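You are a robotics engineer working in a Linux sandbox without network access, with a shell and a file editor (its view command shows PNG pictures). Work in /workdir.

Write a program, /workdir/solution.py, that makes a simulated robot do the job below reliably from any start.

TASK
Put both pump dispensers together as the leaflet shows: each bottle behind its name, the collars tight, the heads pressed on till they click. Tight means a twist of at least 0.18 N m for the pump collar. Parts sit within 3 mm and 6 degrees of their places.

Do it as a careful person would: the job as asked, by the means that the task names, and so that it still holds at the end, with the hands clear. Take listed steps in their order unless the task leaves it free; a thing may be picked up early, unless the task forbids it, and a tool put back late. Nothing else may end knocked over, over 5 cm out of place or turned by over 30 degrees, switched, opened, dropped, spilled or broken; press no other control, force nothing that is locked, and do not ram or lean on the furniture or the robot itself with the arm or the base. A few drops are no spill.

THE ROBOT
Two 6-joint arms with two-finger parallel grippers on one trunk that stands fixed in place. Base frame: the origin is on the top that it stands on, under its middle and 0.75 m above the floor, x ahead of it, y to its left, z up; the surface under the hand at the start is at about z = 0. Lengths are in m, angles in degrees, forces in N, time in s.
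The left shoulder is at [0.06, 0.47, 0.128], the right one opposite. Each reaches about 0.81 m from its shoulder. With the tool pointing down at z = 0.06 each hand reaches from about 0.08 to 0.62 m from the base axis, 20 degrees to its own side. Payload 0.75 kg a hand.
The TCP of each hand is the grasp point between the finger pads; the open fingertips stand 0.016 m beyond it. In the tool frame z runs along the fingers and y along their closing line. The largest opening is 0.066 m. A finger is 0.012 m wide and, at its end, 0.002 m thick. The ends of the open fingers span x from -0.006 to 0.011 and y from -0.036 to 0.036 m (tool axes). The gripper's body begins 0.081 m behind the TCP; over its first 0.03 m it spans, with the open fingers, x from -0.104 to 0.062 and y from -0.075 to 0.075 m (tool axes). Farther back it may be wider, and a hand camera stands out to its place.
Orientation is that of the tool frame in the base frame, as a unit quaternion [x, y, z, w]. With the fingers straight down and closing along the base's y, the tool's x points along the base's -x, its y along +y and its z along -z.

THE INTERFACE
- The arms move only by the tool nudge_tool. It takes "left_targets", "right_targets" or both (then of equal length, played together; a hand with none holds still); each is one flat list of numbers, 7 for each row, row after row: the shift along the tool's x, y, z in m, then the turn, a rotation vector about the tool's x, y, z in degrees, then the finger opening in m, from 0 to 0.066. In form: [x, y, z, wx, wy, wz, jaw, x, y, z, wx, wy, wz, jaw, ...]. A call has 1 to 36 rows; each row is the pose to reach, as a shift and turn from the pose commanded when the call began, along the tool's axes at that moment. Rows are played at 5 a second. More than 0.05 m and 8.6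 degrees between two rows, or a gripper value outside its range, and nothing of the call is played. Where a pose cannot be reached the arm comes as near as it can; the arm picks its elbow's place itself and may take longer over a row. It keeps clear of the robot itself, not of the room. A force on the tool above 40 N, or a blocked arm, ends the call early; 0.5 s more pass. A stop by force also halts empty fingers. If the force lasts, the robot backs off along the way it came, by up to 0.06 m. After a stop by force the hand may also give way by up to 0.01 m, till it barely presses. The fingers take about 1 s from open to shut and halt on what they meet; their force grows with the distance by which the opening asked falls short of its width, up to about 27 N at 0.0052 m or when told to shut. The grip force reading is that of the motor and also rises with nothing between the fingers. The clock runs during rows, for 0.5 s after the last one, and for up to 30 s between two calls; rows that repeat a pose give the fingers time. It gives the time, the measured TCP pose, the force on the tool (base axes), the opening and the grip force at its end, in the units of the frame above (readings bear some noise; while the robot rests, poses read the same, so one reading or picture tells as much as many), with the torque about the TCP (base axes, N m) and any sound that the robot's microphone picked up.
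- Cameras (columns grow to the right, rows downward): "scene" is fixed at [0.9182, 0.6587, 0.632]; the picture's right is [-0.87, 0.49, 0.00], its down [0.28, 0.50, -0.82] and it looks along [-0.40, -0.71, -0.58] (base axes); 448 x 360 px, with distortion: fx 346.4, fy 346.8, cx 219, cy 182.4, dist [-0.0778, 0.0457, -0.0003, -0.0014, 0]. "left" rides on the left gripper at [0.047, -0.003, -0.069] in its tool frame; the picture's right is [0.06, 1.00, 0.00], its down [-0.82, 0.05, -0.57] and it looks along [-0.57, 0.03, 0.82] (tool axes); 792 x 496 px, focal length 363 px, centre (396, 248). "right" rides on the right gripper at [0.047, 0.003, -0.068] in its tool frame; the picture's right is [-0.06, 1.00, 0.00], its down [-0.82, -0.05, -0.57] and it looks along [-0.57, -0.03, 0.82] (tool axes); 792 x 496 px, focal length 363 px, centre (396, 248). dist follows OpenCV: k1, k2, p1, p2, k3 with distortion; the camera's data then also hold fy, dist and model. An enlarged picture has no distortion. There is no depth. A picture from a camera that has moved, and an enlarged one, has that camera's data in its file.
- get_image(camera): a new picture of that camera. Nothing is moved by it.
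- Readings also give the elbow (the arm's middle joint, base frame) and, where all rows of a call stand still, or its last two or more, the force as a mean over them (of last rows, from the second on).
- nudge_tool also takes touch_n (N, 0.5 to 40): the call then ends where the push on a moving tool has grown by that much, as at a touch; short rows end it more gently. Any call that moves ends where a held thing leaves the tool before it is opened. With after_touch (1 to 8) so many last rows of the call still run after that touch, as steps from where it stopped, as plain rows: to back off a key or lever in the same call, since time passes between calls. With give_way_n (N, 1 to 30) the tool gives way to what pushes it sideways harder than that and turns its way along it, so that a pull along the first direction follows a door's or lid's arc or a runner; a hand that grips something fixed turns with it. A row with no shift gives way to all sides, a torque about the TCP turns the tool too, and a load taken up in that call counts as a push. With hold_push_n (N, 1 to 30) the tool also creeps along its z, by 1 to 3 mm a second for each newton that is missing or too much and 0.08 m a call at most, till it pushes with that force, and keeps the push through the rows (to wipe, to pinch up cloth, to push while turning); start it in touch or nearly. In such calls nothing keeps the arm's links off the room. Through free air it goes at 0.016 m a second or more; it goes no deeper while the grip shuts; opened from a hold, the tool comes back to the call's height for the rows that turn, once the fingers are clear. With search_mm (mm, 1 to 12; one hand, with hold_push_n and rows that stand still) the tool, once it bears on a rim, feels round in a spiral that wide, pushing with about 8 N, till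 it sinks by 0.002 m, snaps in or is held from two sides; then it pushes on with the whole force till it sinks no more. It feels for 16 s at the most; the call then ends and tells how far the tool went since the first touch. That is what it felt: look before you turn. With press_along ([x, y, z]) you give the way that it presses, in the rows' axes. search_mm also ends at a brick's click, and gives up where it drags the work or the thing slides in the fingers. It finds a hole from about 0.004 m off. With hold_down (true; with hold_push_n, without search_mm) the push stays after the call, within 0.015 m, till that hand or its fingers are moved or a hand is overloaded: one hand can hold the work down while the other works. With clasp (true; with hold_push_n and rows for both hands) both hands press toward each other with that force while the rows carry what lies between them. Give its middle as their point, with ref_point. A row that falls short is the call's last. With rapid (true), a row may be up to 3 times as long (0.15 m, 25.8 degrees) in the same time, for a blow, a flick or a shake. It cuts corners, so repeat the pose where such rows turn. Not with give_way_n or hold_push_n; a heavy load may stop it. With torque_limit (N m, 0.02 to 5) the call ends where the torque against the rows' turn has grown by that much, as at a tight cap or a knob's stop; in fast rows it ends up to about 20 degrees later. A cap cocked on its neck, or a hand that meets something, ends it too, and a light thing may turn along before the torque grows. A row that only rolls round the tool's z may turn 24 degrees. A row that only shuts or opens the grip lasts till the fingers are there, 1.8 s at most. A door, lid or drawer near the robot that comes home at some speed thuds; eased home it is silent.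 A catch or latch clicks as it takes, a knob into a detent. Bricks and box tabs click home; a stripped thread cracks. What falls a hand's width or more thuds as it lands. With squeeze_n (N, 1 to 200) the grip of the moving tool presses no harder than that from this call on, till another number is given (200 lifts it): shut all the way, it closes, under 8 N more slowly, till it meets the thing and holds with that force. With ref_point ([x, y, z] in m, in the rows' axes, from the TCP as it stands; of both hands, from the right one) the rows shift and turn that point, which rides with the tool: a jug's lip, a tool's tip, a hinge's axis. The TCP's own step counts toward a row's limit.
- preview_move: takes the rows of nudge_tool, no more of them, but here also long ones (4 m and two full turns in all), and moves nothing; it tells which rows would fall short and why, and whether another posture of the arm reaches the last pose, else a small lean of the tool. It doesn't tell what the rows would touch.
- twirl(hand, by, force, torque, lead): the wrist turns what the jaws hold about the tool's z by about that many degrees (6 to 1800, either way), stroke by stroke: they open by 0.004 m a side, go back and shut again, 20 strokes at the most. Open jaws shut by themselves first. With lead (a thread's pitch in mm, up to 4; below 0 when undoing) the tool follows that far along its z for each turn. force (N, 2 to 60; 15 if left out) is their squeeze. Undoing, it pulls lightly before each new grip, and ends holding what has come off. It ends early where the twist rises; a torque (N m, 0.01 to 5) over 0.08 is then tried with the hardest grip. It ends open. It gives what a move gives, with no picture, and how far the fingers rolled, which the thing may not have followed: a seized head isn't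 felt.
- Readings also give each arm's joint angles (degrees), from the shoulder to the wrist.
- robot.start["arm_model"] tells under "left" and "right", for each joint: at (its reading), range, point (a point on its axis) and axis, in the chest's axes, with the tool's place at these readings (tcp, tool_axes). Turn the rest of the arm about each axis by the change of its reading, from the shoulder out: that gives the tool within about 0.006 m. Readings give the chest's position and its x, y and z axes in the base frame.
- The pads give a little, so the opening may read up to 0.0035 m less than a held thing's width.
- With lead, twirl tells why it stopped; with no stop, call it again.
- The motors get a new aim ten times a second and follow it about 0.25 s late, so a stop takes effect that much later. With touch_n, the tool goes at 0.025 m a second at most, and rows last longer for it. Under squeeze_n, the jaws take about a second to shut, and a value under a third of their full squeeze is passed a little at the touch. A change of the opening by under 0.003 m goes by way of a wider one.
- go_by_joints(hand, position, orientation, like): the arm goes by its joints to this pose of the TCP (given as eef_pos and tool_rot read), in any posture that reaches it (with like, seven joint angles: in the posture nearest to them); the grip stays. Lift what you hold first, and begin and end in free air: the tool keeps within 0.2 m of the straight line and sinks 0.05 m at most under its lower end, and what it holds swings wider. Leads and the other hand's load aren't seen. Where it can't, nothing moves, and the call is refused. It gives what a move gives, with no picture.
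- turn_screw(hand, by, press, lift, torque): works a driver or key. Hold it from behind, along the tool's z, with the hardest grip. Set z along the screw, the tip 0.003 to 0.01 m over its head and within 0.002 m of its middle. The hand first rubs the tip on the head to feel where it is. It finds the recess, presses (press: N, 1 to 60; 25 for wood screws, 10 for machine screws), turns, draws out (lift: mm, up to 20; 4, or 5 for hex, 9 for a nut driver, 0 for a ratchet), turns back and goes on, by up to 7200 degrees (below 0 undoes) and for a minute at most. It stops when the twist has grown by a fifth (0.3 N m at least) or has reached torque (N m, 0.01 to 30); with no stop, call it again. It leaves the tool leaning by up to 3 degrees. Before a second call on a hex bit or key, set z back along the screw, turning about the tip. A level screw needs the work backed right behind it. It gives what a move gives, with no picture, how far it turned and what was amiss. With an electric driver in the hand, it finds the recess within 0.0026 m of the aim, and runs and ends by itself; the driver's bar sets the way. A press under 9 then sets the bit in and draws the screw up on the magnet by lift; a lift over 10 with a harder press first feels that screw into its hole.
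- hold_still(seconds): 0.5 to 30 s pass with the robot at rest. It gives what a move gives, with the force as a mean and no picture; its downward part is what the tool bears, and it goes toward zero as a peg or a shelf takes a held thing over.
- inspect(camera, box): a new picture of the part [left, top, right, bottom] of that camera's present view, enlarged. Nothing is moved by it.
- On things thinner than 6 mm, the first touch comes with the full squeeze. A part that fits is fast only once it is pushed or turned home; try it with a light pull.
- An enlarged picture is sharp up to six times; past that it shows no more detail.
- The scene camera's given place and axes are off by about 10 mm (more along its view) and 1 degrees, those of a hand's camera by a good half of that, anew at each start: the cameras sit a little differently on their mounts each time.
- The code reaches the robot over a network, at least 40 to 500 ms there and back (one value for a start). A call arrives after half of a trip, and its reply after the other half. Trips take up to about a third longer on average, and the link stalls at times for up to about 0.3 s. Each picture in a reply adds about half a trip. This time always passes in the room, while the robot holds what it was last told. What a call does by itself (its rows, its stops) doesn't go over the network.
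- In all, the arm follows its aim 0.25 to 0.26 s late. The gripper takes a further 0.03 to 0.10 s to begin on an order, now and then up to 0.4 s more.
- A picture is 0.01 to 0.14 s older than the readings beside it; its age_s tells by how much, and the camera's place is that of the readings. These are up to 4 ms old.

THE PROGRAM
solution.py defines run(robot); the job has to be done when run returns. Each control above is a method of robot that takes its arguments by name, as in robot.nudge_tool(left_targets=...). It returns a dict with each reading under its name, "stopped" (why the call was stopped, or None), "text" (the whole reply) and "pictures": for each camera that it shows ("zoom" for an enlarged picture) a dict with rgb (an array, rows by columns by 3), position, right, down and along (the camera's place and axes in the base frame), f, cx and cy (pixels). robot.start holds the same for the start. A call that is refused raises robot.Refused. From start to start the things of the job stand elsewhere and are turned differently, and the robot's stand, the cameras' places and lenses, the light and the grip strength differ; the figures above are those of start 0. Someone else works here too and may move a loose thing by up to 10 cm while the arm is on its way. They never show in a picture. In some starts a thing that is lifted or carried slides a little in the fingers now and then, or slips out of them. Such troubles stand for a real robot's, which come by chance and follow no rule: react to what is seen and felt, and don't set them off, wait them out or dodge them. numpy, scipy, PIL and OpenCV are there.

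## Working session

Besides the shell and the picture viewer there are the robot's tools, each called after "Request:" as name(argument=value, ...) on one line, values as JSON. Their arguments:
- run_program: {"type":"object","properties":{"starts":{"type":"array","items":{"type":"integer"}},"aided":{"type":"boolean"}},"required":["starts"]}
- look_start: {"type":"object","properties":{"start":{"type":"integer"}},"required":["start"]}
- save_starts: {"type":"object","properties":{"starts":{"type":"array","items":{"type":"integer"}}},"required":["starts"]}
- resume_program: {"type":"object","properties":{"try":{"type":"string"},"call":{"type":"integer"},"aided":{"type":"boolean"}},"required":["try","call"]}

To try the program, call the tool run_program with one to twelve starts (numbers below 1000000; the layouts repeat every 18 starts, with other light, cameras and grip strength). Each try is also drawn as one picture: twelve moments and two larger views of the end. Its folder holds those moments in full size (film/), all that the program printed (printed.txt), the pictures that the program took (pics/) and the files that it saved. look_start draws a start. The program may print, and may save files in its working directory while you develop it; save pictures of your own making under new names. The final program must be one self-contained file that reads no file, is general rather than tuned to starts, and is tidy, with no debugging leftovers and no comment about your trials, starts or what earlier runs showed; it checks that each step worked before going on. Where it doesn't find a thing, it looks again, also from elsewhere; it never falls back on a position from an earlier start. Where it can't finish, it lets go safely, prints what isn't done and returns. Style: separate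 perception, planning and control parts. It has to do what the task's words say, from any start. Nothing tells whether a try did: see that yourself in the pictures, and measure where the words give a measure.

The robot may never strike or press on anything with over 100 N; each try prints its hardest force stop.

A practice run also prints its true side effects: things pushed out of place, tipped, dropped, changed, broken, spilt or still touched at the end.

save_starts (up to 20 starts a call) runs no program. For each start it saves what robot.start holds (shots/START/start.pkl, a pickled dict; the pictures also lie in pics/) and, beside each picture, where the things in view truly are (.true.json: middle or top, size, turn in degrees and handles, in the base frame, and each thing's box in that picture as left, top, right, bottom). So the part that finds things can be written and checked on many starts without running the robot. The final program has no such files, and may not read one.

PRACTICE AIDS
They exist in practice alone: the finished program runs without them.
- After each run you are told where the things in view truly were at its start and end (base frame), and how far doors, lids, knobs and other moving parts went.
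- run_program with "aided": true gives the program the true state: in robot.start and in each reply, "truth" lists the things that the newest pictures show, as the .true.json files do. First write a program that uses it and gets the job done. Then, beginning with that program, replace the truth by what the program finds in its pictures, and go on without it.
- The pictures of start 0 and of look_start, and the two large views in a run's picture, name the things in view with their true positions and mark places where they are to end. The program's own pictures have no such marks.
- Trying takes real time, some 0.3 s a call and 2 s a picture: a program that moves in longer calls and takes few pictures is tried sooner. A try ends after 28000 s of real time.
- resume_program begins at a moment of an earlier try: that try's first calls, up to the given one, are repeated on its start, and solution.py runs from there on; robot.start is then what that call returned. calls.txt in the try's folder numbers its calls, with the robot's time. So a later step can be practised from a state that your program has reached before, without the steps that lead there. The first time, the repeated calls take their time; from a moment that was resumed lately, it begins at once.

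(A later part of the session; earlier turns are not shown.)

```bash
cd /workdir/dev; cat src/*.py > ../solution.py; cat src/c_things.py src/d_vision.py
```

```text
# --------------------------------------------------------------------------
# The things of the kit. Each has its origin in the middle of its foot.
# --------------------------------------------------------------------------

SIDES = {"right": -1, "left": 1}
SIGNS = list(itertools.product((-1, 1), repeat=2))
TRAY_TOP, TRAY_LOW, TRAY_HIGH = 8.0, (-52.2, -51.9), (262.3, 152.1)
POCKET_Y, POCKET_IN, POCKET_LIP, POCKET_OUT, POCKET_FLOOR, POCKET_TOP = 45.8, 25.5, 27.6, 32.7, 12.0, 38.0


def rectangle(x0, x1, y0, y1, z, out=1.0, up=1.0, trim=0.0):
    """The four level edges of a rectangle, as Lines and Rods take them."""
    y0, y1 = sorted((y0, y1))
    return ([((x0 + trim, y, z), (x1 - trim, y, z), (0, way * out, up)) for y, way in ((y0, -1), (y1, 1))]
            + [((x, y0 + trim, z), (x, y1 - trim, z), (way * out, 0, up)) for x, way in ((x0, -1), (x1, 1))])


def column(radius, low, high, at=(0, 0, 0)):
    """Points on the side of an upright cylinder."""
    angles = np.linspace(0, 2 * np.pi, max(6, int(radius)), endpoint=False)
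    return np.array([(radius * np.cos(a), radius * np.sin(a), z)
                     for a in angles for z in np.linspace(low, high, 2 + int((high - low) / 12))]) + at


@dataclass(eq=False)
class Kind:
    name: str
    shape: Shape
    bulk: np.ndarray    # points on its surface, to keep the hand clear of it
    home: tuple         # where its foot is on the tray: ahead of the bottle, inward, up
    width: float        # across the place where it is gripped
    grip: float         # height of that place
    seat: float         # height of its foot over the bottle's foot when it is in place
    entry: float        # height over its seat at which it enters its narrow fit
    release: float      # height over its seat down to which the hand brings it
    period: float = 0   # the turn after which it fits again; 0 if it is round
    lift: float = 20    # how far it has to rise to be clear of its stand

    @property
    def height(self):
        return self.bulk[:, 2].max()

    def turns(self, angle, step):
        """The turns about its axis at which to look for it; a coil is tried all round."""
        return range(0, 360, 30) if self is SPRING else grid((min(angle, self.period / 2), step))[:, 0]


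BOTTLE_LABEL = Shape([Print([((25.25, -18, z), (25.25, 18, z), (1, 0, 0)) for z in (43.5, 65.5)]
                            + [((25.25, y, 43.5), (25.25, y, 65.5), (1, 0, 0)) for y in (-18, 18)])], 1.7)
BOTTLE = Kind(
    "bottle",
    Shape([Lathe([(14.35, 88), (16.5, 88), (16.5, 104, 0.7), (14.35, 104, 0.7)]),
           Rods([((17.9 * a, 17.9 * b, 4), (17.9 * a, 17.9 * b, 72), (a, b, 0)) for a, b in SIGNS], 6.8),
           Rods(rectangle(-22, 22, -22, 22, 76.2, up=0.6, trim=4), 3),
           Block((-25, -18, 0), (25, 18, 76)), Block((-18, -25, 0), (18, 25, 76)), Block((-22, -22, 0), (22, 22, 78))]
          + [Placed(BOTTLE_LABEL, Pose(R=about_z(angle))) for angle in (0, 90, 180, 270)], 1.7),
    np.vstack([column(30, 0, 80), column(16.5, 88, 104)]),
    home=(0, 0, 0), width=33, grip=97, seat=0, entry=26, release=0.5, period=90)
SEAL = Kind(
    "seal",
    Shape([Lathe([(10.85, 0), (11.5, 0), (12.65, 0.45, 0), (12.65, 5.65), (16.1, 5.65, 0.8), (16.1, 10, 0.8),
                  (11.8, 10, 0), (10.85, 8.9, 0)])], 1.5),
    column(16.1, 0, 10), home=(-10, 100, 0), width=32, grip=9.3, seat=98.3, entry=6, release=0.5)
BARREL = Kind(
    "barrel",
    Shape([Lathe([(7.95, 60), (10.5, 60), (10.5, 97.9), (16.1, 97.9, 0.7), (16.1, 107, 0.7), (9.9, 107, 0),
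                  (7.95, 104.9, 0)])], 1.5),
    np.vstack([column(4, 0, 50), column(10.5, 50, 90), column(16.1, 98, 107)]),
    home=(85, 0, 0), width=32, grip=104, seat=10.4, entry=52, release=0.5, lift=85)
BALL = Kind(
    "ball", Shape([Sphere(5.9, (0, 0, 5.9))], 0.8),
    column(5.9, 0, 11.8), home=(60, 100, 13), width=12, grip=5.6, seat=67, entry=50.5, release=51.5)
SPRING = Kind(
    "spring", Shape([Coil(6.62, 0.78, [(0.25, 0.82), (0.547, 0.82), (5.95, 24.26), (6.25, 24.26)])], 1.2),
    column(7.4, 0, 25), home=(135, 100, 0), width=15, grip=19, seat=79.5, entry=38, release=26.5)
PISTON = Kind(
    "piston",
    Shape([Lathe([(0, 0), (7.66, 0, 0), (7.66, 10.36, 0), (5.35, 10.36), (5.35, 35.4, 0), (3.93, 35.4),
                  (3.93, 42.36, 0), (2.5, 44, 0), (0, 44)])], 1.0),
    np.vstack([column(7.7, 0, 10), column(5.4, 20, 44)]),
    home=(155, 0, 0), width=10.7, grip=29, seat=105, entry=12.5, release=1)
COLLAR = Kind(
    "collar", Shape([Lathe([(6.6, 0), (20.3, 0, 0.6), (20.3, 28, 0.6), (6.6, 28, 0)])], 1.5),
    column(20.4, 0, 28), home=(216.8, 100, 0), width=41, grip=19, seat=93, entry=32, release=9)
HEAD = Kind(
    "head",
    Shape([Lathe([(0, 0), (12.17, 0, 0.4), (12.17, 19.8, 0), (10.42, 22, 0), (0, 22)]),
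           Rods([((12, 3.23 * a, 16 + 1.9 * b), (42.9, 3.23 * a, 16 + 1.9 * b), (0, a, b)) for a, b in SIGNS]
                + [((42.9, -3, 16 + 1.9 * b), (42.9, 3, 16 + 1.9 * b), (1, 0, b)) for b in (-1, 1)], 1),
           Block((0, -3.8, 13.5), (43.5, 3.8, 18.5))], 1.2),
    np.vstack([column(12.2, 0, 22)] + [column(4.2, 13, 19, (x, 0, 0)) for x in (20, 30, 40)]),
    home=(213, 0, 0), width=24.4, grip=14, seat=140, entry=9, release=5, period=360)
HEAD_MIDDLE, HEAD_SAG = Pose((15, 0, 11)), 0.6
KINDS = (BOTTLE, SEAL, BARREL, BALL, SPRING, PISTON, COLLAR, HEAD)
HIDDEN = (BALL, SPRING)
GUIDES = {SEAL: BOTTLE, BARREL: SEAL, BALL: BARREL, SPRING: BARREL, PISTON: BARREL, COLLAR: BARREL, HEAD: COLLAR}
STANDS = {BARREL: (11.05, 15.2, 74), BALL: (2, 5.55, 13.9), PISTON: (8.55, 12.3, 8.2)}


def home_on_tray(kind, inward):
    return Pose(np.multiply(kind.home, (1, inward, 1)))


def tray_shape(inward):
    """The bare tray, whose origin is on its top, under the bottle."""
    solids = [Rods(rectangle(TRAY_LOW[0], TRAY_HIGH[0], TRAY_LOW[1] * inward, TRAY_HIGH[1] * inward, -2.85), 2.85)]
    for kind, (bore, radius, height) in STANDS.items():
        solids.append(Lathe([(bore, 0), (radius, 0), (radius, height, 0.4), (bore, height, 0.4)],
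                            home_on_tray(kind, inward).p * (1, 1, 0)))
    return Shape(solids, 3.0)


def stand_bulk(kind, inward):
    _, radius, height = STANDS[kind]
    return column(radius, 0, height, home_on_tray(kind, inward).p * (1, 1, 0))


def holder_shape():
    """The holder, with its pockets along y and its labels toward x."""
    inner, lip, out = POCKET_IN, POCKET_LIP, POCKET_OUT
    solids = [Rods(rectangle(-37.4, 37.4, -84.9, 84.9, 7.9), 5.1), Block((-41, -88.5, 0), (41, 88.5, 7))]
    for y in (-POCKET_Y, POCKET_Y):
        solids.append(Lines(rectangle(-out, out, y - out, y + out, POCKET_TOP)
                            + rectangle(-inner, inner, y - inner, y + inner, POCKET_TOP - 2, -1, 0.3, 1)
                            + rectangle(-lip, lip, y - lip, y + lip, POCKET_TOP, -0.3, 1, 3)
                            + [((a * out, y + b * out, 13), (a * out, y + b * out, 36), (a, b, 0)) for a, b in SIGNS]))
        for way in (-1, 1):
            solids += [Block((way * (inner + 1), y - out, 0), (way * out, y + out, POCKET_TOP - 1)),
                       Block((-out, y + way * (inner + 1), 0), (out, y + way * out, POCKET_TOP - 1))]
    return Shape(solids, 4.0)


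HOLDER = holder_shape()
HOLDER_BULK = np.vstack([grid((32, 8), (32, 8), (0, 1)) + (0, y, POCKET_TOP) for y in (-POCKET_Y, POCKET_Y)]
                        + [grid((40, 20), (90, 15), (0, 1)) + UP * POCKET_FLOOR])
NAME_PLATE = grid((0, 1), (22, 2), (5, 1)) + (POCKET_OUT, 0, 24.5)


class Assembly:
    """The holder with what each hand has put into it so far, in the holder's frame."""

    def __init__(self):
        self.pockets = {side: Pose((0, way * POCKET_Y, POCKET_FLOOR)) for side, way in SIDES.items()}
        self.fitted = {side: [] for side in SIDES}

    def assign(self, facing, crossed):
        """Notes which way the names face, and whether the right hand's name is the second of them."""
        for side, way in SIDES.items():
            pocket = Pose((0, (-way if crossed else way) * POCKET_Y, POCKET_FLOOR))
            self.pockets[side] = Pose(R=about_z(facing)) @ pocket

    def seat(self, side, kind):
        return self.pockets[side].raised(kind.seat)

    def top(self, side):
        """How high a dispenser has grown, over its pocket's floor."""
        return max([POCKET_TOP - POCKET_FLOOR] + [kind.seat + kind.height for kind in self.fitted[side]])

    def parts(self):
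        return [(side, kind) for side, kinds in self.fitted.items() for kind in kinds if kind not in HIDDEN]

    def shape(self, without=None):
        return Shape([HOLDER] + [Placed(kind.shape, self.seat(side, kind))
                                 for side, kind in self.parts() if (side, kind) != without], 3.0)

    def bulk(self):
        return np.vstack([HOLDER_BULK] + [self.seat(side, kind) @ kind.bulk for side, kind in self.parts()])


def finger_edges(gap):
    """The sharp edges of both fingers, in the tool's frame."""
    y = gap / 2 - 0.1
    lines = np.array([((8.51, y + 2.91, 13.87), (15.71, y + 18.75, -22.13), (1, 1, 0)),
                      ((8.11, y, 15.87), (-1.73, y, 15.98), (0, -1, 1)),
                      ((-1.73, y, 15.98), (-23.87, y + 6.24, -44.02), (-1, -1, 0))])
    return Shape([Lines(np.vstack([lines, lines * (1, -1, 1)]))], 1.5)


def finger_corners(gap, way):
    corners = np.array([(8.2, 2, 16), (8.2, 0, 16), (-1.7, 0, 16), (-1.7, 2, 16), (19.2, 26.2, -39), (19.2, 6, -39),
                        (-32.8, 8.8, -69), (-32.8, 40, -69), (10, 47, -60)])
    return (corners + (0, gap / 2, 0)) * (1, way, 1)


# --------------------------------------------------------------------------
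# Perception: matching shapes to the edges in a picture
# --------------------------------------------------------------------------

DIRECTIONS = 12


def sample(image, places):
    places = np.asarray(places, np.float32)
    return cv2.remap(image, places[..., 0], places[..., 1], cv2.INTER_LINEAR, borderMode=cv2.BORDER_REPLICATE)


class View:
    """A picture with its camera. `masked` marks pixels to ignore, `covers` lists solids that may hide things."""

    def __init__(self, picture, eye):
        self.rgb = np.asarray(picture["rgb"], np.float32)
        self.f = float(picture["f"])
        self.centre = np.array([picture["cx"], picture["cy"]], float) - 0.5
        self.size = np.array(self.rgb.shape[1::-1])
        self.eye = eye
        self.masked = np.zeros(self.rgb.shape[:2], bool)
        self.covers = []
        self.smooth = cv2.GaussianBlur(self.rgb, (0, 0), 0.8)
        self.gx = cv2.Scharr(self.smooth, -1, 1, 0, scale=1 / 32)
        self.gy = cv2.Scharr(self.smooth, -1, 0, 1, scale=1 / 32)
        grain = np.percentile(np.sqrt((self.gx[::3, ::3] ** 2).mean(2)), 40)
        self.faint = 1.6 * grain + 0.1 + 0.008 * cv2.blur(self.smooth.mean(2), (7, 7))
        self._distances = None

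    def project(self, points):
        local = (points - self.eye.p) @ self.eye.R
        return self.centre + self.f * local[..., :2] / np.maximum(local[..., 2:], 1.0)

    def ray(self, pixel):
        flat = (np.asarray(pixel, float) - self.centre) / self.f
        return unit(np.concatenate([flat, np.ones_like(flat[..., :1])], -1)) @ self.eye.R.T

    def on_plane(self, pixel, height):
        ray = self.ray(pixel)
        return self.eye.p + ray * (height - self.eye.p[2]) / np.minimum(ray[..., 2:], -1e-3)

    def scale_at(self, point):
        """Pixels per millimetre."""
        return self.f / max((point - self.eye.p) @ self.eye.R[:, 2], 20.0)

    def mask(self, points, border):
        """Ignores the part of the picture that these points span, and some pixels more."""
        mask = np.zeros(self.masked.shape, np.uint8)
        hull = cv2.convexHull(np.int32(np.clip(self.project(points), -9000, 9000)))
        cv2.fillConvexPoly(mask, hull, 1)
        cv2.polylines(mask, [hull], True, 1, 2 * border)
        self.masked |= mask > 0

    def covered_by(self, solid):
        view = copy.copy(self)
        view.covers = self.covers + [solid]
        return view

    def shows(self, points):
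        pixels = self.project(points)
        index = np.clip(np.rint(pixels), 0, self.size - 1).astype(int)
        shown = np.all((pixels > 2) & (pixels < self.size - 3), -1) & ~self.masked[index[..., 1], index[..., 0]]
        for cover in self.covers:
            shown &= ~cover.hides(points, self.eye.p)
        return shown

    def outline(self, shape, pose, clip=True):
        """The shape's visible edge points, with their pixels and their normals in the picture."""
        points, tangents = shape.edges(pose.inverse() @ self.eye.p)
        points, tangents = pose @ points, tangents @ pose.R.T
        if clip:
            shown = self.shows(points)
            points, tangents = points[shown], tangents[shown]
        pixels = self.project(points)
        return points, pixels, unit(self.project(points + 0.01 * tangents) - pixels)[:, ::-1] * [1, -1]

    def edges_near(self, pixels, normals, reach):
        """For each pixel, the offset along its normal to the likeliest edge, and how clear that is (0 to 1)."""
        offsets = np.arange(-np.ceil(reach) - 0.5, np.ceil(reach) + 0.75, 0.5)
        tangents = normals[:, ::-1] * [-1, 1]
        places = pixels[:, None] + offsets[:, None] * normals[:, None]
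        gx, gy = (np.mean([sample(g, places + side * tangents[:, None]) for side in (-1.5, 0, 1.5)], 0)
                  for g in (self.gx, self.gy))
        nx, ny = normals[:, None, :1], normals[:, None, 1:]
        across = np.sqrt(((gx * nx + gy * ny) ** 2).mean(2))
        askew = np.sqrt(((gy * nx - gx * ny) ** 2).mean(2))
        before, peak, after = across[:, :-2], across[:, 1:-1], across[:, 2:]
        ratio = peak / sample(self.faint, places)[:, 1:-1]
        valid = (peak >= before) & (peak > after) & (askew[:, 1:-1] < 0.45 * peak) & (ratio > 1)
        exact = offsets[1:-1] + 0.25 * (before - after) / np.minimum(before - 2 * peak + after, -1e-6)
        merit = np.where(valid, np.log1p(ratio) * np.exp(-np.minimum((exact / reach) ** 2, 9)), 0)
        best = np.arange(len(pixels)), merit.argmax(1)
        clear = np.where(valid[best], 1 - np.exp(-(ratio[best] - 0.7) / 1.2), 0)
        return np.where(valid[best], exact[best], 0), clear

    def distances(self):
        """For each edge direction, a map of the distance to the nearest such edge; -1 where nothing is seen."""
        if self._distances is None:
            xx, yy, xy = (cv2.GaussianBlur((a * b).mean(2), (0, 0), 0.7)
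                          for a, b in ((self.gx, self.gx), (self.gy, self.gy), (self.gx, self.gy)))
            angle = 0.5 * np.arctan2(2 * xy, xx - yy)
            strength = 100 * np.minimum(np.sqrt(np.hypot(xx - yy, 2 * xy)) / self.faint, 150)
            dx, dy = (np.int16(strength * part(angle)) for part in (np.cos, np.sin))
            thin = (cv2.Canny(dx, dy, 110, 190, L2gradient=True) > 0) & ~self.masked
            maps = []
            for k in range(DIRECTIONS):
                alike = thin & (np.abs(wrap(angle - k * np.pi / DIRECTIONS, np.pi)) < 1.05 * np.pi / DIRECTIONS)
                distance = cv2.distanceTransform(np.uint8(~alike), cv2.DIST_L2, 3)
                maps.append(np.pad(np.where(self.masked, -1, np.minimum(distance, 99)), 1, constant_values=-1))
            self._distances = np.array(maps, np.float32)
        return self._distances


def scan(view, shape, pose, shifts, slack, most=130):
    """How well the shape matches at each of many shifts, with edges counted up to `slack` mm away."""
    points, _, normals = view.outline(shape, pose, clip=False)
    chosen = np.linspace(0, len(points) - 1, min(most, len(points))).astype(int)
    kinds = np.rint(np.arctan2(normals[chosen, 1], normals[chosen, 0]) * DIRECTIONS / np.pi).astype(int) % DIRECTIONS
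    local = np.float32((points[chosen] - view.eye.p) @ view.eye.R)
    maps, scores = view.distances(), []
    for batch in np.array_split(np.float32(shifts @ view.eye.R), 1 + len(shifts) // 3000):
        scale = np.float32(view.f) / np.maximum(local[:, 2] + batch[:, 2:], 1)
        u, v = (np.clip((local[:, k] + batch[:, k:k + 1]) * scale + np.float32(view.centre[k] + 1.5),
                        0, view.size[k] + 1).astype(np.int32) for k in (0, 1))
        distance = maps[kinds, v, u]
        match = np.maximum(1 - (distance / (slack * scale + 1)) ** 2, 0)
        scores.append(np.where(distance < 0, 0.25, match).mean(1))
    return np.concatenate(scores)


def best_apart(shifts, scores, count, apart):
    """Indices of the best scores whose shifts lie some way from each other."""
    scores, chosen = scores.copy(), []
    while len(chosen) < count and np.isfinite(scores.max()):
        chosen.append(int(scores.argmax()))
        scores[np.linalg.norm(shifts - shifts[chosen[-1]], axis=1) < apart] = -np.inf
    return chosen


@dataclass
class Match:
    pose: Pose
    score: float        # share of the visible outline that lies on edges
    count: int          # outline points in view
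    info: np.ndarray    # what the pictures tell about the pose, as an inverse covariance


def best_of(matches):
    """The match with the highest score; those that are largely out of view count for less."""
    most = max(max(match.count for match in matches), 1)
    return max(matches, key=lambda match: match.score * min(1.0, 1.5 * match.count / most))


def edge_equations(view, shape, pose, reach):
    """Linear equations that tie a step of the pose to the edges found near the shape's outline."""
    points, pixels, normals = view.outline(shape, pose)
    if not len(points):
        return np.zeros((0, 6)), np.zeros(0), np.zeros(0)
    offsets, clear = view.edges_near(pixels, normals, reach)
    local = (points - view.eye.p) @ view.eye.R
    depth = np.maximum(local[:, 2:], 1.0)
    pull = np.hstack([normals, -(normals * local[:, :2]).sum(1, keepdims=True) / depth]) * view.f / depth
    pull = pull @ view.eye.R.T
    return np.hstack([pull, np.radians(np.cross(points - pose.p, pull))]), offsets, clear


def stiffness(sigmas, frame=np.eye(3), pivot=(0, 0, 0)):
    """Inverse covariance of a pose, from six deviations along and about a frame's axes at a pivot off its origin."""
    lever = np.eye(6)
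    lever[:3, 3:] = np.radians(np.cross(np.eye(3), pivot)).T
    root = np.kron(np.eye(2), frame.T) @ lever / np.reshape(sigmas, (6, 1))
    return root.T @ root


def refine(sights, pose, prior, anchor=None, reaches=(5, 3.5, 2.5, 2, 1.5)):
    """Draws shapes onto edges, given (view, shape) pairs; `prior` is the stiffness that ties the pose to `anchor`."""
    anchor = anchor or pose
    for reach in reaches:
        slopes, offsets, clear = (np.concatenate(parts) for parts in
                                  zip(*(edge_equations(view, shape, pose, reach) for view, shape in sights)))
        away, step = pose.step_from(anchor), np.zeros(6)
        for width in (0.6 * reach, 0.4 * reach, 0.3 * reach):
            weights = clear / (1 + ((offsets - slopes @ step) / width) ** 2) ** 2
            info = slopes.T @ (slopes * weights[:, None]) / 0.7 ** 2
            step = np.linalg.solve(info + prior, slopes.T @ (weights * offsets) / 0.7 ** 2 - prior @ away)
        pose = pose.stepped(step)
    agreement = clear * np.exp(-0.5 * ((offsets - slopes @ step) / 0.8) ** 2)
    return Match(pose, float(agreement.sum() / max(len(clear), 12)), len(clear), info)
```

```bash
cd /workdir/dev; cat src/f_perception.py
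```

```text
# --------------------------------------------------------------------------
# Perception: the hand cameras, and finding things with them
# --------------------------------------------------------------------------

ARM_ERRORS = np.array([1.5, 1.2, 1.5, 3, 3, 2.5, 1, 1, 1, 0.4, 0.4, 0.4, 2])


def eye_of(picture):
    axes = np.array([picture["right"], picture["down"], picture["along"]], float).T
    return Pose(1000 * np.asarray(picture["position"]), Rotation.from_matrix(axes).as_matrix())


def likely_poses(view, shape, poses, shifts, step, keep):
    """The most promising of all these poses at all these shifts."""
    scores = np.array([scan(view, shape, pose, shifts, 1.1 * step) for pose in poses])
    best = best_apart(shifts, scores.max(0), keep, 2.1 * step)
    return [poses[scores[:, i].argmax()].shifted(shifts[i]) for i in best]


def locate(view, shape, guess, span, sigmas, turns=(0,), step=None, keep=3):
    """The best match within `span` mm of a guess, at any of some turns about the vertical."""
    step = step or max(1.0, span / 14)
    shifts = grid((span, step), (span, step), (min(sigmas[2], 3 * step), 3 * step))
    reaches = np.geomspace(np.clip(1.2 * step * view.scale_at(guess.p), 3, 9), 1.5, 6)
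    starts = likely_poses(view, shape, [guess.turned(angle) for angle in turns], shifts, step, keep)
    return best_of([refine([(view, shape)], start, stiffness(sigmas), start.raised(guess.p[2] - start.p[2]), reaches)
                    for start in starts])


def tint(view, points):
    """The shares of red, green and blue where these points show."""
    colour = sample(view.smooth, view.project(points)[None])[0].mean(0) + 1
    return colour / colour.sum()


def scene_view(robot, point, span):
    """An enlarged picture of the surroundings of a point, by the scene camera."""
    whole = View(robot.start["pictures"]["scene"], eye_of(robot.start["pictures"]["scene"]))
    middle, half = whole.project(point), span * whole.scale_at(point)
    box = np.clip([middle - half, middle + half], 0, whole.size - 1)
    picture = robot.inspect(camera="scene", box=np.int32(box).ravel().tolist())["pictures"]["zoom"]
    return View(picture, eye_of(picture))


def name_contrast(view, holder):
    """The holder's turn that faces the camera, and the tint on its first pocket there less that on its second."""
    facing = 0 if (holder.inverse() @ view.eye.p)[0] > 0 else 180
    match = locate(view, HOLDER, holder, 48, (20, 20, 12, 2, 2, 3), (-3, 0, 3), step=2)
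    first, second = (tint(view, match.pose.turned(facing) @ (NAME_PLATE + (0, y, 0))) for y in (-POCKET_Y, POCKET_Y))
    return facing, (first - second) * (match.score > 0.45)


class HandCamera:
    """A hand's camera. It learns where it sits on the hand, and how far the arm's readings are off."""

    def __init__(self, robot, arm):
        self.robot, self.arm = robot, arm
        self.mount = self.told_mount = arm.pose.inverse() @ eye_of(robot.start["pictures"][arm.side])
        self.sightings = []

    def picture(self):
        picture = self.robot.get_image(camera=self.arm.side)["pictures"][self.arm.side]
        self.arm.joints = self.arm.nominal.joints(eye_of(picture) @ self.told_mount.inverse())
        return picture

    def view(self):
        view = View(self.picture(), self.arm.pose @ self.mount)
        for way in (-1, 1):
            view.mask(self.arm.pose @ np.delete(finger_corners(self.arm.gap, way), 5, 0), 3)
        return view

    def find_mount(self, shots):
        """Fits the camera's place to the fingers' edges, given (picture, gap) pairs; tells how well they match."""
        sights = [(View(picture, self.told_mount), finger_edges(gap)) for picture, gap in shots]
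        shifts = grid((11, 1), (11, 1), (24, 2)) @ self.told_mount.R.T
        scores = sum(scan(view, shape, Pose(), shifts, 1.0, most=70) for view, shape in sights)
        prior = stiffness([4, 4, 9, 0.5, 0.5, 0.5], self.told_mount.R)
        match = max((refine(sights, Pose(shifts[i]), prior, Pose(), reaches=(9, 6, 4, 3, 2, 2))
                     for i in best_apart(shifts, scores, 4, 2.5)), key=lambda match: match.score)
        self.mount = match.pose.inverse() @ self.told_mount
        return match.score

    def add_sighting(self, name, height, match):
        """Fits the arm's errors so that things seen from several places lie still and level; tells this one's pose."""
        spread = np.linalg.inv(match.info / 4 + 1e-4 * np.eye(6)) + np.diag(np.repeat([0.3, 0.07], 3) ** 2)
        self.sightings.append((name, height, self.arm.joints, self.arm.pose.inverse() @ match.pose,
                               np.linalg.cholesky(np.linalg.inv(spread)).T))
        level, places = {}, [self.arm.nominal.pose(sighting[2]).p for sighting in self.sightings]
        for key, z, joints, seen, _ in self.sightings:
            level[key] = (self.arm.model.pose(joints) @ seen).standing(z)

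        def unpack(x):
            steps = [(dx, dy, 0, 0, 0, angle) for dx, dy, angle in x[len(ARM_ERRORS):].reshape(-1, 3)]
            return (Kinematics(self.arm.side, x[:len(ARM_ERRORS)]),
                    {key: pose.stepped(step) for (key, pose), step in zip(level.items(), steps)})

        def misfit(x):
            model, poses = unpack(x)
            rows = [x[:len(ARM_ERRORS)] / ARM_ERRORS]
            for (key, _, joints, seen, trust), told in zip(self.sightings, places):
                tool = model.pose(joints)
                rows += [trust @ (tool @ seen).step_from(poses[key]), (tool.p - told) / 6]
            return np.concatenate(rows)

        first = np.concatenate([self.arm.model.errors, np.zeros(3 * len(level))])
        fit = least_squares(lambda change: misfit(first + change), 0 * first, loss="soft_l1", f_scale=2, ftol=1e-3)
        self.arm.model, poses = unpack(first + fit.x)
        return poses


class Bench:
    """What one hand has seen of the things, in its own arm's reckoning."""

    def __init__(self, camera, assembly):
        self.camera, self.arm, self.assembly = camera, camera.arm, assembly
        self.side, self.inward = self.arm.side, -SIDES[self.arm.side]
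        self.tray = self.holder = self.names = None
        self.bottle_tints = []
        self.loose = {}             # the poses of the parts that wait for their turn
        self.lost = set()           # those of them that have got away unseen
        self.load = None            # the kind of part that is in the fingers
        self.held = None            # its pose in the tool's frame
        self.offset = np.zeros(3)   # how far the next seat lies beside the pocket's axis

    def seat(self, kind):
        return (self.holder @ self.assembly.seat(self.side, kind)).upright().shifted(self.offset)

    def bulks(self, without=None):
        """Points on each of the things that stand about."""
        return ([self.tray @ stand_bulk(kind, self.inward) for kind in STANDS if kind is not without]
                + [pose @ kind.bulk for kind, pose in self.loose.items() if kind is not without]
                + ([self.holder @ self.assembly.bulk()] if self.holder and without is not HOLDER else []))

    def bulk(self, without=None):
        return np.vstack(self.bulks(without))

    def bulk_around(self):
        """Points on all but this hand's dispenser."""
        bulk = self.bulk()
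        return bulk[level_length(bulk - self.seat(BOTTLE).p) > 47]

    def floor_at(self, point):
        place = (self.tray.inverse() @ point)[:2] * (1, self.inward)
        return TRAY_TOP if np.all((place > TRAY_LOW) & (place < TRAY_HIGH)) else 0.0

    def see_tray(self, guess, span, turns):
        """Looks for the laden tray, and learns the arm's errors by it."""
        homes = {kind: home_on_tray(kind, self.inward) for kind in KINDS}
        laden = Shape([tray_shape(self.inward)]
                      + [Placed(kind.shape, home) for kind, home in homes.items() if kind is not SPRING], 3.5)
        view = self.camera.view()
        match = locate(view, laden, guess, span, (15, 15, 10, 3, 3, 4), turns, step=min(span / 9, 4))
        if match.score > 0.4:
            body = match.pose @ column(14, 30, 60)
            if view.shows(body).all():
                self.bottle_tints.append(tint(view, body))
            self.tray = self.camera.add_sighting("tray", TRAY_TOP, match)["tray"]
            self.loose = {kind: self.tray @ home for kind, home in homes.items()}
        return match.score > 0.4

    def search_holder(self):
        """The likeliest pose of the holder anywhere between the trays, or None."""
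        view, shape = self.camera.view(), self.assembly.shape()
        yaw = self.holder.yaw if self.holder else 0
        turns, least = (range(-42, 43, 6), 0.4) if self.assembly.parts() else (range(-90, 90, 6), 0.5)
        guesses = [Pose((x, y, 0), about_z(yaw)) for x in (410, 530, 650) for y in (-120, 0, 120)]
        match = best_of([locate(view, shape, guess, 60, (20, 20, 2, 1, 1, 6), turns, step=3, keep=1)
                         for guess in guesses])
        pose = Pose(match.pose.p * (1, 1, 0), about_z(yaw + wrap(match.pose.yaw - yaw, 180)))
        return pose if match.score > least else None

    def see_holder(self, view, span):
        """Follows the holder within `span` mm; tells the match, or None if too little of it shows."""
        shape, guess = self.assembly.shape(), self.holder.standing(0)
        if len(view.outline(shape, guess)[0]) < 100:
            return None
        turns, least = grid((span / 3, 3))[:, 0], 0.28 if self.assembly.parts() else 0.5
        sigmas = (span / 2, span / 2, 1.5, 0.5, 0.5, 2)
        match = locate(view, shape, guess, span, sigmas, turns, keep=3 if span > 5 else 1)
        if match.score < 1.2 * least:
            match = best_of([match, locate(view, shape, guess, max(span, 10), (10, 10, 5, 2, 2, 2), turns, keep=5)])
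        if match.score < least:
            raise HolderMoved("the holder has moved")
        self.holder = match.pose
        return match

    def level_by_holder(self):
        """Learns the arm's errors where the work is done, and looks for names on the holder's near side."""
        view = self.camera.view()
        match = self.see_holder(view, 30)
        self.names = name_contrast(view, self.holder)
        if match:
            poses = self.camera.add_sighting(len(self.camera.sightings), 0, match)
            self.holder = list(poses.values())[-1]

    def see_part(self, kind, span, angle):
        """Follows a loose part within `span` mm and an angle; tells whether it is there."""
        view = self.camera.view()
        view.covers = [Placed(tray_shape(self.inward), self.tray), Placed(self.assembly.shape(), self.holder)]
        view.covers += [Placed(other.shape, pose) for other, pose in self.loose.items() if other is not kind]
        turns = kind.turns(angle, 4)
        match = locate(view, kind.shape, self.loose[kind], span, (6, 6, 1.2, 1, 1, 8 if len(turns) > 1 else 2), turns)
        there = match.score > 0.35 and np.linalg.norm(match.pose.p - self.loose[kind].p) < 1.3 * span + 2
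        if there:
            self.loose[kind] = match.pose
        return there

    def search_part(self, kind, around):
        """Looks for a part in the free room far around a place; tells whether it found it."""
        view = self.camera.view()
        for points in self.bulks(kind):
            view.mask(points, 1)
        match = locate(view, kind.shape, around.standing(TRAY_TOP + kind.home[2]), 140, (9, 9, 5, 1, 1, 8),
                       kind.turns(180, 8), step=max(1.5, kind.width / 12), keep=8)
        found = match.score > 0.35 and level_length(self.bulk(kind) - match.pose.p).min() > kind.width / 2 - 4
        if found:
            pose, middle = match.pose.upright(), UP * kind.height / 2
            at_home = level_length(pose.p - (self.tray @ home_on_tray(kind, self.inward)).p) < 8
            floor = self.floor_at(pose.p) + kind.home[2] * at_home
            self.loose[kind] = Pose(view.on_plane(view.project(pose @ middle), floor + middle[2]) - middle, pose.R)
        return found

    def note_grip(self, kind, pose):
        """The part is now in the middle between the fingers."""
        held = self.arm.pose.inverse() @ pose
        self.load, self.held = kind, held.shifted((0, -(held @ (UP * kind.grip))[1], 0))

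    def note_release(self):
        """A part that is let go over its seat drops into it; only the head has to be pressed on first."""
        kind, pose, fitted = self.load, self.arm.pose @ self.held, self.assembly.fitted[self.side]
        if kind not in fitted + [HEAD] and level_length(pose.p - self.seat(kind).p) < 7:
            fitted.append(kind)
        if kind not in fitted:
            self.loose[kind] = pose
            if not self.holds():
                self.lost.add(kind)
        self.load = self.held = None

    def holds(self):
        return self.load is not None and 0.6 * self.load.width < self.arm.gap < self.load.width + 3

    def see_held(self):
        """Finds how the part now sits in the fingers; gives the view, with the part as a cover."""
        kind, view, tool = self.load, self.camera.view(), self.arm.pose
        if not self.holds():
            raise Trouble(f"the {kind.name} is not in the fingers")
        guess, pinch = tool @ self.held, tool @ PINCH

        def drawn(start):
            prior = stiffness((1.2, 0.4, 1.2, 1, 3, 3), tool.R, pinch - start.p)
            return refine([(view, kind.shape)], start, prior, reaches=(7, 5, 3.5, 2.5, 2, 1.5))

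        most_tip, most_slide = (0, 4) if kind is BALL else (24, 9)
        tipped = [(guess @ Pose(R=about_z(spin))).swung(tip * tool.R[:, 1], pinch)
                  for tip, spin in grid((most_tip, 6), (18 * bool(kind.period), 6))]
        slides = grid((most_slide, 1), (0, 1), (most_slide, 1)) @ tool.R.T
        slid = best_of([drawn(start) for start in likely_poses(view, kind.shape, tipped, slides, 1, 2)])
        match = best_of([drawn(guess @ Pose(R=about_z(spin))) for spin in kind.turns(0, 1)])
        match = slid if slid.score > 1.15 * match.score else match
        self.held = tool.inverse() @ match.pose @ Pose(R=about_z(0 if kind.period else guess.yaw - match.pose.yaw))
        return view.covered_by(Placed(kind.shape, match.pose))

    def see_seat(self, span):
        """Finds the held part, the holder, and the top of the part that the held one goes into or over."""
        view = self.see_held()
        self.see_holder(view, span)
        if self.load in GUIDES:
            self.see_axis(view, GUIDES[self.load])
        if self.load is HEAD and self.rise(HEAD, self.arm.pose @ self.held) > HEAD.entry - 1:
            self.see_stem(view)

    def rest_of(self, kind):
        return Placed(self.assembly.shape(without=(self.side, kind)), self.holder)

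    def see_axis(self, view, guide, most_rise=0.5):
        match, top = self.match_fitted(view, guide, (2, 2, most_rise, 1, 1, 1)), UP * guide.height
        if match.count > 40 and match.score > 0.39:
            self.offset = (match.pose @ top - self.holder @ self.assembly.seat(self.side, guide) @ top) * (1, 1, 0)

    def see_stem(self, view):
        """Moves the seat from the axis to the tip of the piston, which may lean."""
        seat, top = self.seat(PISTON), UP * PISTON.height
        match = refine([(view.covered_by(self.rest_of(PISTON)), PISTON.shape)], seat,
                       stiffness((0.4, 0.4, 0.4, 2, 2, 1), pivot=UP * 5), reaches=(8, 6, 4, 3, 2, 1.5))
        self.offset = self.offset + (match.pose @ top - seat @ top) * (1, 1, 0)

    def match_fitted(self, view, kind, sigmas):
        """Matches a part near its seat, as far as the rest of the assembly lets it show."""
        view, seat = view.covered_by(self.rest_of(kind)), self.holder @ self.assembly.seat(self.side, kind)
        foot = self.holder @ self.assembly.seat(self.side, PISTON).p
        turns = grid(*[(9 * (kind in (PISTON, HEAD)), 3)] * 2, (10 * (kind is HEAD), 10))
        starts = likely_poses(view, kind.shape, [seat.swung(rotvec, foot) for rotvec in turns],
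                              grid((sigmas[0], 1), (sigmas[1], 1), (sigmas[2], 1.5)), 1, 3)
        return best_of([refine([(view, kind.shape)], start, stiffness(sigmas, pivot=UP * kind.height),
                               reaches=(6, 4, 3, 2, 1.5)) for start in [seat.shifted(self.offset)] + starts])

    def see_fitted(self, kind, most_rise=9):
        """The pose of a part that has been let go on its seat, or None if it does not show there."""
        view, sigmas = self.camera.view(), (3, 3, most_rise, 2, 2, 2)
        match = self.match_fitted(view, kind, sigmas)
        if match.score < 0.35:
            self.see_holder(view, 20)
            match = self.match_fitted(view, kind, sigmas)
        if kind is HEAD:
            self.see_axis(view, COLLAR)
        return match.pose if match.score > 0.3 and self.rise(kind, match.pose) > -6 else None

    def see_head(self):
        """How far the fitted head's middle is shifted, and the head turned, from where it belongs on the collar."""
        view = self.camera.view()
        self.see_holder(view, 20)
        self.see_axis(view, COLLAR)
        match, seat = self.match_fitted(view, HEAD, (3, 3, 3, 3, 3, 3)), self.seat(HEAD).raised(-HEAD_SAG)
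        if match.score < 0.35:
            raise Trouble("the head does not show on its dispenser")
        hub = UP * HEAD.height / 2
        place = view.on_plane(view.project(match.pose @ hub), (seat @ hub)[2]) - match.pose.R @ hub
        return (Pose(place, match.pose.R) @ HEAD_MIDDLE).step_from(seat @ HEAD_MIDDLE)

    def rise(self, kind, pose):
        """How far a part stands over its seat."""
        return (self.holder.inverse() @ pose.p)[2] - POCKET_FLOOR - kind.seat
```

```bash
cd /workdir/dev; cat src/i_skills.py
```

```text
# --------------------------------------------------------------------------
# Control: what one hand does with its tray and its dispenser
# --------------------------------------------------------------------------

SLOW, GENTLE, FIRM = 4, 14, 200
TIGHT = 0.25
ROUGHLY = {"across": 1.1, "rise": 2.5, "angle": 2, "tries": 4}
LEVER_LEAN = 13


class Hand:
    """An arm with its camera, and the steps that it can take."""

    def __init__(self, robot, side, assembly):
        self.side, self.inward, self.assembly = side, -SIDES[side], assembly
        self.arm = Arm(robot, side)
        self.camera = HandCamera(robot, self.arm)
        self.bench = Bench(self.camera, assembly)
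        self.fitted = assembly.fitted[side]
        self.threaded = self.tight = self.straight = False
        self.taken_from = None
        self.settings = 0

    # ---- getting about

    def over(self, x, outward, z, heading, tilt):
        """A tool pose that is given alike for both hands: y counts outward, the heading inward."""
        return Pose((x, -self.inward * outward, z), tool_axes(self.inward * heading, tilt))

    def travel(self, goal, jaw=None):
        hanging = self.bench.load.grip if self.bench.load else 0
        self.arm.go(*plan_route(self.arm.model, self.arm.pose, goal, self.bench.bulk(), hanging), jaw=jaw, rest=2)

    def look_at(self, point, swerve=0, distance=290):
        tool = plan_look(self.arm.model, self.camera.mount, point, swerve * self.inward, distance, self.bench.bulk())
        self.travel(tool, JAW_OPEN)

    def park(self):
        self.travel(self.over(450, 290, 260 if self.bench.load else 200, 25, 12))
        self.arm.take_command()

    def carries(self):
        return self.bench.holds() and self.bench.load not in self.fitted

    def let_go(self):
        """Frees the fingers; a part that they hold goes back to where it was taken."""
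        if self.carries():
            tool = self.taken_from @ self.bench.held.inverse()
            above = tool.raised(self.bench.load.lift)
            self.travel(above)
            self.arm.settle(above, self.bench.held.p, across=1.5, rise=3, angle=2, tries=4)
            self.arm.go(tool.raised(1), speed=6)
            self.arm.settle(tool.raised(0.5), self.bench.held.p, across=1, angle=2, tries=4)
        self.release()

    def release(self):
        if self.bench.load:
            self.bench.note_release()
        self.arm.set_jaw(min(self.arm.gap + 17, JAW_OPEN))

    # ---- finding things

    def wake(self):
        self.arm.take_command()
        self.arm.go(Pose((430, self.arm.pose.p[1], 250), tool_axes(0, 0)), self.over(450, 290, 250, 0, -10))

    def learn_mount(self):
        for x, heading in ((450, 60), (430, 90), (480, 30)):
            self.arm.go(self.over(x, 220, 200, heading, -5), jaw=12)
            shots = []
            for jaw in (12, 36, JAW_OPEN):
                self.arm.set_jaw(jaw)
                shots.append((self.camera.picture(), self.arm.gap))
            if self.camera.find_mount(shots) > 0.55:
                return
        raise Trouble(f"the {self.side} camera does not show its fingers")

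    def survey_tray(self):
        """Finds the tray, and learns the arm's errors by looking at it from several places."""
        for x, outward in ((450, 290), (430, 230), (480, 350)):
            self.arm.go(self.over(x, outward, 250, 0, -10), jaw=JAW_OPEN, rest=2)
            if self.bench.see_tray(Pose((x - 10, -self.inward * (outward + 40), TRAY_TOP)), 110, range(-32, 33, 4)):
                break
        else:
            raise Trouble(f"the {self.side} tray is not to be seen")
        for ahead, heading, tilt, distance in ((130, -30, 0, 270), (170, 15, 15, 330), (110, 65, -5, 280)):
            point, axes = self.bench.tray @ (ahead, 50 * self.inward, 20), tool_axes(self.inward * heading, tilt)
            self.arm.go(Pose(point - axes @ (self.camera.mount @ (UP * distance)), axes), rest=2)
            self.bench.see_tray(self.bench.tray, 18, (-2, 0, 2))

    def find_holder(self):
        """The holder's pose, once two looks in a row agree on it; None if they never do."""
        point, last = self.bench.holder.p if self.bench.holder else np.array([520.0, 0, 0]), None
        places = itertools.cycle([(600, 0), (450, 0), (520, 90), (520, -90), (520, 0)])
        for swerve, elsewhere in zip((-20, 0, -30, 15, -10, 0), places):
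            self.look_at(point, swerve, 330)
            pose = self.bench.search_holder()
            if pose and last and np.abs(pose.step_from(last)).max() < 5:
                return pose
            point, last = pose.p if pose else np.array([*elsewhere, 0.0]), pose
        return None

    def size_up_holder(self):
        self.look_at(self.bench.holder.p)
        self.bench.level_by_holder()

    def size_up_part(self, kind, swerve=0):
        """Looks at a part from where all of it shows; tells whether it is where it was last seen."""
        self.look_at(self.bench.loose[kind] @ (UP * kind.height / 2), swerve, 200)
        return self.bench.see_part(kind, 10, 12)

    def find_part(self, kind):
        """Searches from several places, till the part shows at the same spot twice."""
        last = self.bench.loose[kind]
        self.bench.lost.add(kind)
        for swerve, shift in ((0, (0, 0)), (-50, (0, 0)), (40, (0, 0)), (0, (70, 0)), (0, (0, 70)), (0, (0, -70))):
            self.look_at(last.p * (1, 1, 0) + (*shift, 0), swerve, 280)
            if self.bench.search_part(kind, last) and self.size_up_part(kind, swerve / 2):
                return self.bench.lost.discard(kind)
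            self.bench.loose[kind] = last
        raise Trouble(f"the {kind.name} is not to be seen")

    # ---- taking a part

    def reach_for(self, kind):
        """Brings the open fingers round a part; tells whether it was where it was last seen."""
        arm, bench, gap = self.arm, self.bench, min(kind.width + 26, JAW_OPEN)
        if kind is BOTTLE and not self.size_up_part(kind):
            return False
        axes = plan_grip(arm.model, kind, bench.loose[kind], bench.seat(kind), bench.bulk(kind), gap)

        def grip():
            return pinching(bench.loose[kind] @ (UP * kind.grip), axes)

        self.travel(grip().raised(35), gap)
        if not bench.see_part(kind, 12, 12 * (kind is HEAD)):
            return False
        arm.go(grip().raised(25), grip().raised(2), speed=15)
        if not bench.see_part(kind, 3, 0):
            return False
        arm.settle(grip(), across=1.0, rise=0.9, angle=1.5)
        return True

    def take(self, kind):
        if kind in self.bench.lost or not self.reach_for(kind):
            self.find_part(kind)
            if not self.reach_for(kind):
                raise Trouble(f"the {kind.name} does not stay where it was seen")
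        self.arm.set_jaw(0, squeeze_n=FIRM if kind in (BOTTLE, BARREL, COLLAR, HEAD) else GENTLE)
        if abs(self.arm.gap + 1 - kind.width) > 4:
            raise Trouble(f"the fingers missed the {kind.name}")
        self.taken_from, self.arm.heard = self.bench.loose.pop(kind), ""
        self.bench.note_grip(kind, self.taken_from)
        self.arm.go(self.arm.pose.raised(kind.lift), speed=10, rest=0)

    # ---- putting it in

    def holding_at(self, twist, height):
        """The tool's pose that has the held part at a height over its seat."""
        return self.bench.seat(self.bench.load).turned(twist).raised(height) @ self.bench.held.inverse()

    def line_up(self, kind, twist):
        """Brings the held part to the mouth of its seat; a long one hides that, so the first look is from aside."""
        arm, bench = self.arm, self.bench
        clear = self.assembly.top(self.side) - kind.seat
        aside = np.array([-10, -75 * self.inward, -10]) * (kind.grip > 50)
        self.travel(arm.model.eased(self.holding_at(twist, clear + 22).shifted(aside)))
        bench.see_seat(20)
        arm.go(arm.model.eased(self.holding_at(twist, clear + 12)), self.holding_at(twist, clear + 4), speed=15)
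        bench.see_seat(3)
        if kind is COLLAR:
            self.centre(twist, clear + 4, **ROUGHLY)
            self.lower(twist, clear - 12)
        if clear > kind.entry + 8:
            arm.go(self.holding_at(twist, kind.entry + 4), speed=12)
            bench.see_seat(3)
        self.centre(twist, kind.entry + 3)

    def centre(self, twist, height, **tolerances):
        """Settles the held part at a height over its seat, most exactly where it passes the narrows."""
        narrows = (BARREL.grip - height) * (self.bench.load is BARREL)
        self.arm.settle(self.holding_at(twist, height), self.bench.held @ (UP * narrows), **tolerances)

    def lower(self, twist, height):
        """Lowers the held part to a height over its seat, and stirs it where it catches."""
        arm, kind, foot, goal = self.arm, self.bench.load, self.bench.held.p, self.holding_at(twist, height)
        gap = arm.gap
        arm.go(goal, speed=4)
        for radius in (1.5, 3.0):
            left = -arm.miss(goal, foot)[2]
            if left > 3.5:
                circle = [about_z(angle) @ (radius, 0, left - 3) for angle in range(0, 361, 45)]
                arm.go(*[goal.shifted(shift).turned(2 * shift[1]) for shift in circle], goal, speed=4, force=-1.5 * UP)
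        if -arm.miss(goal, foot)[2] > 3.5 or abs(arm.gap - gap) > 1:
            arm.go(self.holding_at(twist, max(height, kind.entry) + 15), speed=6)
            if kind is BOTTLE:
                self.let_go()
            raise Trouble(f"the {kind.name} does not go in")

    def leaning_back(self, twist, height, lean, pivot):
        """As holding_at, with the part leaning away from the spout's side, about a point."""
        return self.holding_at(twist, height).swung(-lean * self.bench.seat(HEAD).R[:, 1], pivot)

    def fit(self, kind):
        twist = plan_fit(self.arm.model, kind, self.bench.held, self.bench.seat(kind))[0]
        self.line_up(kind, twist)
        for height in np.arange(kind.entry - 7, kind.release + 3, -11):
            self.lower(twist, height)
            self.centre(twist, height, **ROUGHLY)
        self.lower(twist, kind.release)
        if kind is SPRING:
            self.prop_spring(twist)
        if kind is HEAD:
            self.press_on()
            self.stand_head()
        self.withdraw()

    def withdraw(self):
        self.release()
        self.arm.go(self.arm.model.eased(self.arm.pose.raised(30)), speed=15, rest=2)

    def prop_spring(self, twist):
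        """Sets the spring's foot against the bore on the spout's side, so that it cannot lean that way later."""
        seat = self.bench.seat(SPRING)
        goal = self.leaning_back(twist, SPRING.release, 2, seat.p + UP * SPRING.release).shifted(1.3 * seat.R[:, 0])
        self.arm.settle(goal, self.bench.held.p, across=0.5, rise=1.5, tries=4)

    def press_on(self):
        """Brings the head and the piston's tip onto the collar's axis, and presses ever harder till it clicks."""
        arm, bench = self.arm, self.bench
        bench.see_seat(3)
        height = bench.rise(HEAD, arm.pose @ bench.held) - 0.4
        arm.settle(self.holding_at(0, height), bench.held.p, across=0.5, angle=0.8)
        for push in (7, 11, 15, 19, 24):
            try:
                arm.go(self.holding_at(0, 2), force=-push * UP, rest=3)
            finally:
                if "snap" in arm.heard or "click" in arm.heard:
                    self.fitted.append(HEAD)
            if HEAD in self.fitted:
                return arm.go(self.holding_at(0, 0), force=-UP)
        arm.go(self.holding_at(0, HEAD.entry + 10), speed=6)
        raise Trouble("the head does not click")

    def stand_head(self, lean=0):
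        """Sets the pressed-on head upright on the collar's axis, with the piston resting on its spring."""
        arm, bench = self.arm, self.bench
        bench.see_seat(3)
        arm.go(self.leaning_back(0, 0, lean, bench.seat(PISTON).p), speed=3, force=-UP, rest=2)
        bench.see_seat(3)
        height = min(bench.rise(HEAD, arm.pose @ bench.held), 1) - 0.4
        goal = self.leaning_back(0, height, lean, bench.seat(PISTON).p)
        arm.settle(goal, bench.held.p, across=0.5, angle=0.8, tries=6)

    def hover(self, kind, swerve):
        """Brings the open hand over a fitted part; with no swerve, a hand that is there stays as it is."""
        point = self.bench.seat(kind) @ (UP * (kind.release + kind.grip + 30))
        if swerve or level_length(self.arm.pose @ PINCH - point) > 20:
            self.travel(pinching(point, tool_axes(self.arm.model.heading_to(point) + swerve, 25)), JAW_OPEN)

    def check(self, kind, limit=3.5):
        """Makes sure that a part sits on its seat, and gives its pose; if it does not, it counts as loose again."""
        for swerve in (0, -25, 25):
            self.hover(kind, swerve)
            pose = self.bench.see_fitted(kind)
            if pose and self.bench.rise(kind, pose) < limit:
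                return pose
        self.reject(kind, pose)

    def reject(self, kind, pose=None):
        if not self.threaded:
            self.fitted.remove(kind)
            self.bench.loose[kind] = pose or self.bench.seat(kind)
            if not pose:
                self.bench.lost.add(kind)
        raise Trouble(f"the {kind.name} does not sit in its place")

    def turn_collar(self, rise=-np.inf):
        """Turns the collar stroke by stroke, down to a height or till two strokes in a row have met the twist."""
        arm, bench, gap = self.arm, self.bench, COLLAR.width + 15
        point = self.check(COLLAR, COLLAR.release + 4) @ (UP * COLLAR.grip)
        stroke = plan_stroke(arm.model, point, bench.bulk_around(), gap)
        arm.go(arm.model.eased(pinching(point + UP * 20, stroke[len(stroke) // 2])), jaw=gap, rest=1)
        way_back, stops = stroke[:len(stroke) // 2:3], 0
        for _ in range(400 // len(stroke) + 4):
            arm.go(*[pinching(point, axes) for axes in way_back[::-1]], rest=2)
            pose = bench.see_fitted(COLLAR)
            if not pose:
                raise Trouble("the collar does not show between the fingers")
            point, way_back = pose @ (UP * COLLAR.grip), stroke[::3]
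            arm.settle(pinching(point, stroke[0]), across=1.2, rise=2, angle=2, tries=3)
            arm.set_jaw(0, squeeze_n=20)
            self.threaded = True
            try:
                arm.go(*[pinching(point, axes) for axes in stroke[1:]], force=-2 * UP, torque_limit=TIGHT)
                stops = 0
            except Stopped as stop:
                way_back = [axes for axes in way_back if rotvec_of(axes @ arm.pose.R.T)[2] > -8]
                stops += "torque" in str(stop)
            arm.set_jaw(gap)
            self.tight = stops >= 2 and bench.rise(COLLAR, pose) < 3
            if self.tight or bench.rise(COLLAR, pose) < rise:
                return arm.go(arm.model.eased(arm.pose.raised(45)), speed=15, rest=2)
        raise Trouble("the collar does not get tight")

    def take_fitted(self, kind, height, lean):
        """Takes hold of a part on its seat, at a height over its foot."""
        arm, bench, gap = self.arm, self.bench, kind.width + 24
        place = bench.seat(kind).raised(height)
        axes = plan_regrip(arm.model, place, bench.bulk_around(), gap, lean)
        self.travel(pinching(place.p, axes).raised(25), gap)
        pose = bench.see_fitted(kind, most_rise=2)
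        if not pose:
            raise Trouble(f"the {kind.name} does not show between the fingers")
        grip = pinching(pose @ (UP * height), axes)
        arm.go(grip.raised(20), grip.raised(1), speed=15)
        arm.settle(grip, across=1.2, rise=1.5, angle=1.5, tries=3)
        arm.set_jaw(0, squeeze_n=FIRM)
        bench.note_grip(kind, pose)

    def lever_barrel(self):
        """Levers the barrel toward the spout with the piston, so that the collar's hole will prop the stem upright."""
        self.take_fitted(PISTON, PISTON.grip + 3, LEVER_LEAN)
        self.bench.see_axis(self.camera.view(), COLLAR, most_rise=6)
        for lean, lift in ((LEVER_LEAN, 2), (6, 1)):
            self.arm.go(self.leaning_back(0, lift, lean, self.bench.seat(PISTON).p + UP * 17), speed=1, rest=2)
        self.withdraw()

    def add(self, kind):
        """Takes the leaflet's step for one part, from whatever state that part is in."""
        if kind not in self.fitted:
            if not self.bench.load:
                self.take(kind)
            self.fit(kind)
        if kind is COLLAR and not self.tight:
            self.turn_collar(rise=5)
            self.lever_barrel()
            self.turn_collar()
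        if kind not in HIDDEN:
            self.check(kind)
        elif "thud" in self.arm.heard:
            self.reject(kind)

    def turn_spring(self):
        """Turns the spring to a new rest on its ball: twists the head under a push, and back with the piston lifted."""
        arm, bench = self.arm, self.bench
        bench.see_seat(3)
        twists = plan_twist(arm.model, self.holding_at(0, 0), bench.seat(HEAD).p, bench.bulk_around(), arm.gap, 50)
        first, last = max(twists, default=0), min(twists, default=0)
        for start, end, lift, push in ((0, first, 3, 0), (first, last, -1, 3), (last, 0, 3, 0)):
            arm.go(*[self.holding_at(twist, lift) for twist in np.linspace(start, end, 11)], speed=3, force=-push * UP)

    def straighten(self):
        """Looks whether the head stands straight, and sets it up anew if a leaning spring has tipped it."""
        self.look_at(self.bench.seat(COLLAR) @ (UP * COLLAR.height), distance=190)
        flaw = self.bench.see_head()
        worst = max(level_length(flaw) / 2.4, level_length(flaw[3:]) / 3, abs(flaw[5]) / 3.5)
        self.straight = worst < 1 + 0.05 * self.settings
        if not self.straight:
            self.settings += 1
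            self.take_fitted(HEAD, HEAD.grip, lean=3)
            self.turn_spring()
            self.stand_head(lean=1 + self.settings % 2)
            self.withdraw()

    # ---- sliding the holder

    def grip_holder(self, handle):
        arm, bench, clear = self.arm, self.bench, handle.tool.shifted(handle.retreat)
        self.travel(bench.holder @ clear, handle.gap)
        bench.see_holder(self.camera.view(), 20)
        arm.go(bench.holder @ clear, bench.holder @ handle.tool, speed=12)
        arm.settle(bench.holder @ handle.tool, across=2, rise=2, angle=2, tries=3)
        for squeeze in (SLOW, FIRM):
            arm.set_jaw(0, squeeze_n=squeeze)
        if abs(arm.gap + 1 - handle.width) > 4:
            raise Trouble("the fingers missed the holder")

    def slide(self, handle, goal):
        arm, bench = self.arm, self.bench
        hold = bench.holder.standing(0).inverse() @ arm.pose
        arm.drag(goal @ hold)
        bench.holder = (arm.pose @ hold.inverse()).standing(0)
        for jaw in (0, handle.gap):
            arm.set_jaw(jaw)
        arm.go(arm.pose.shifted(bench.holder.R @ handle.retreat), speed=15, rest=2)
        bench.see_holder(self.camera.view(), 30)
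```

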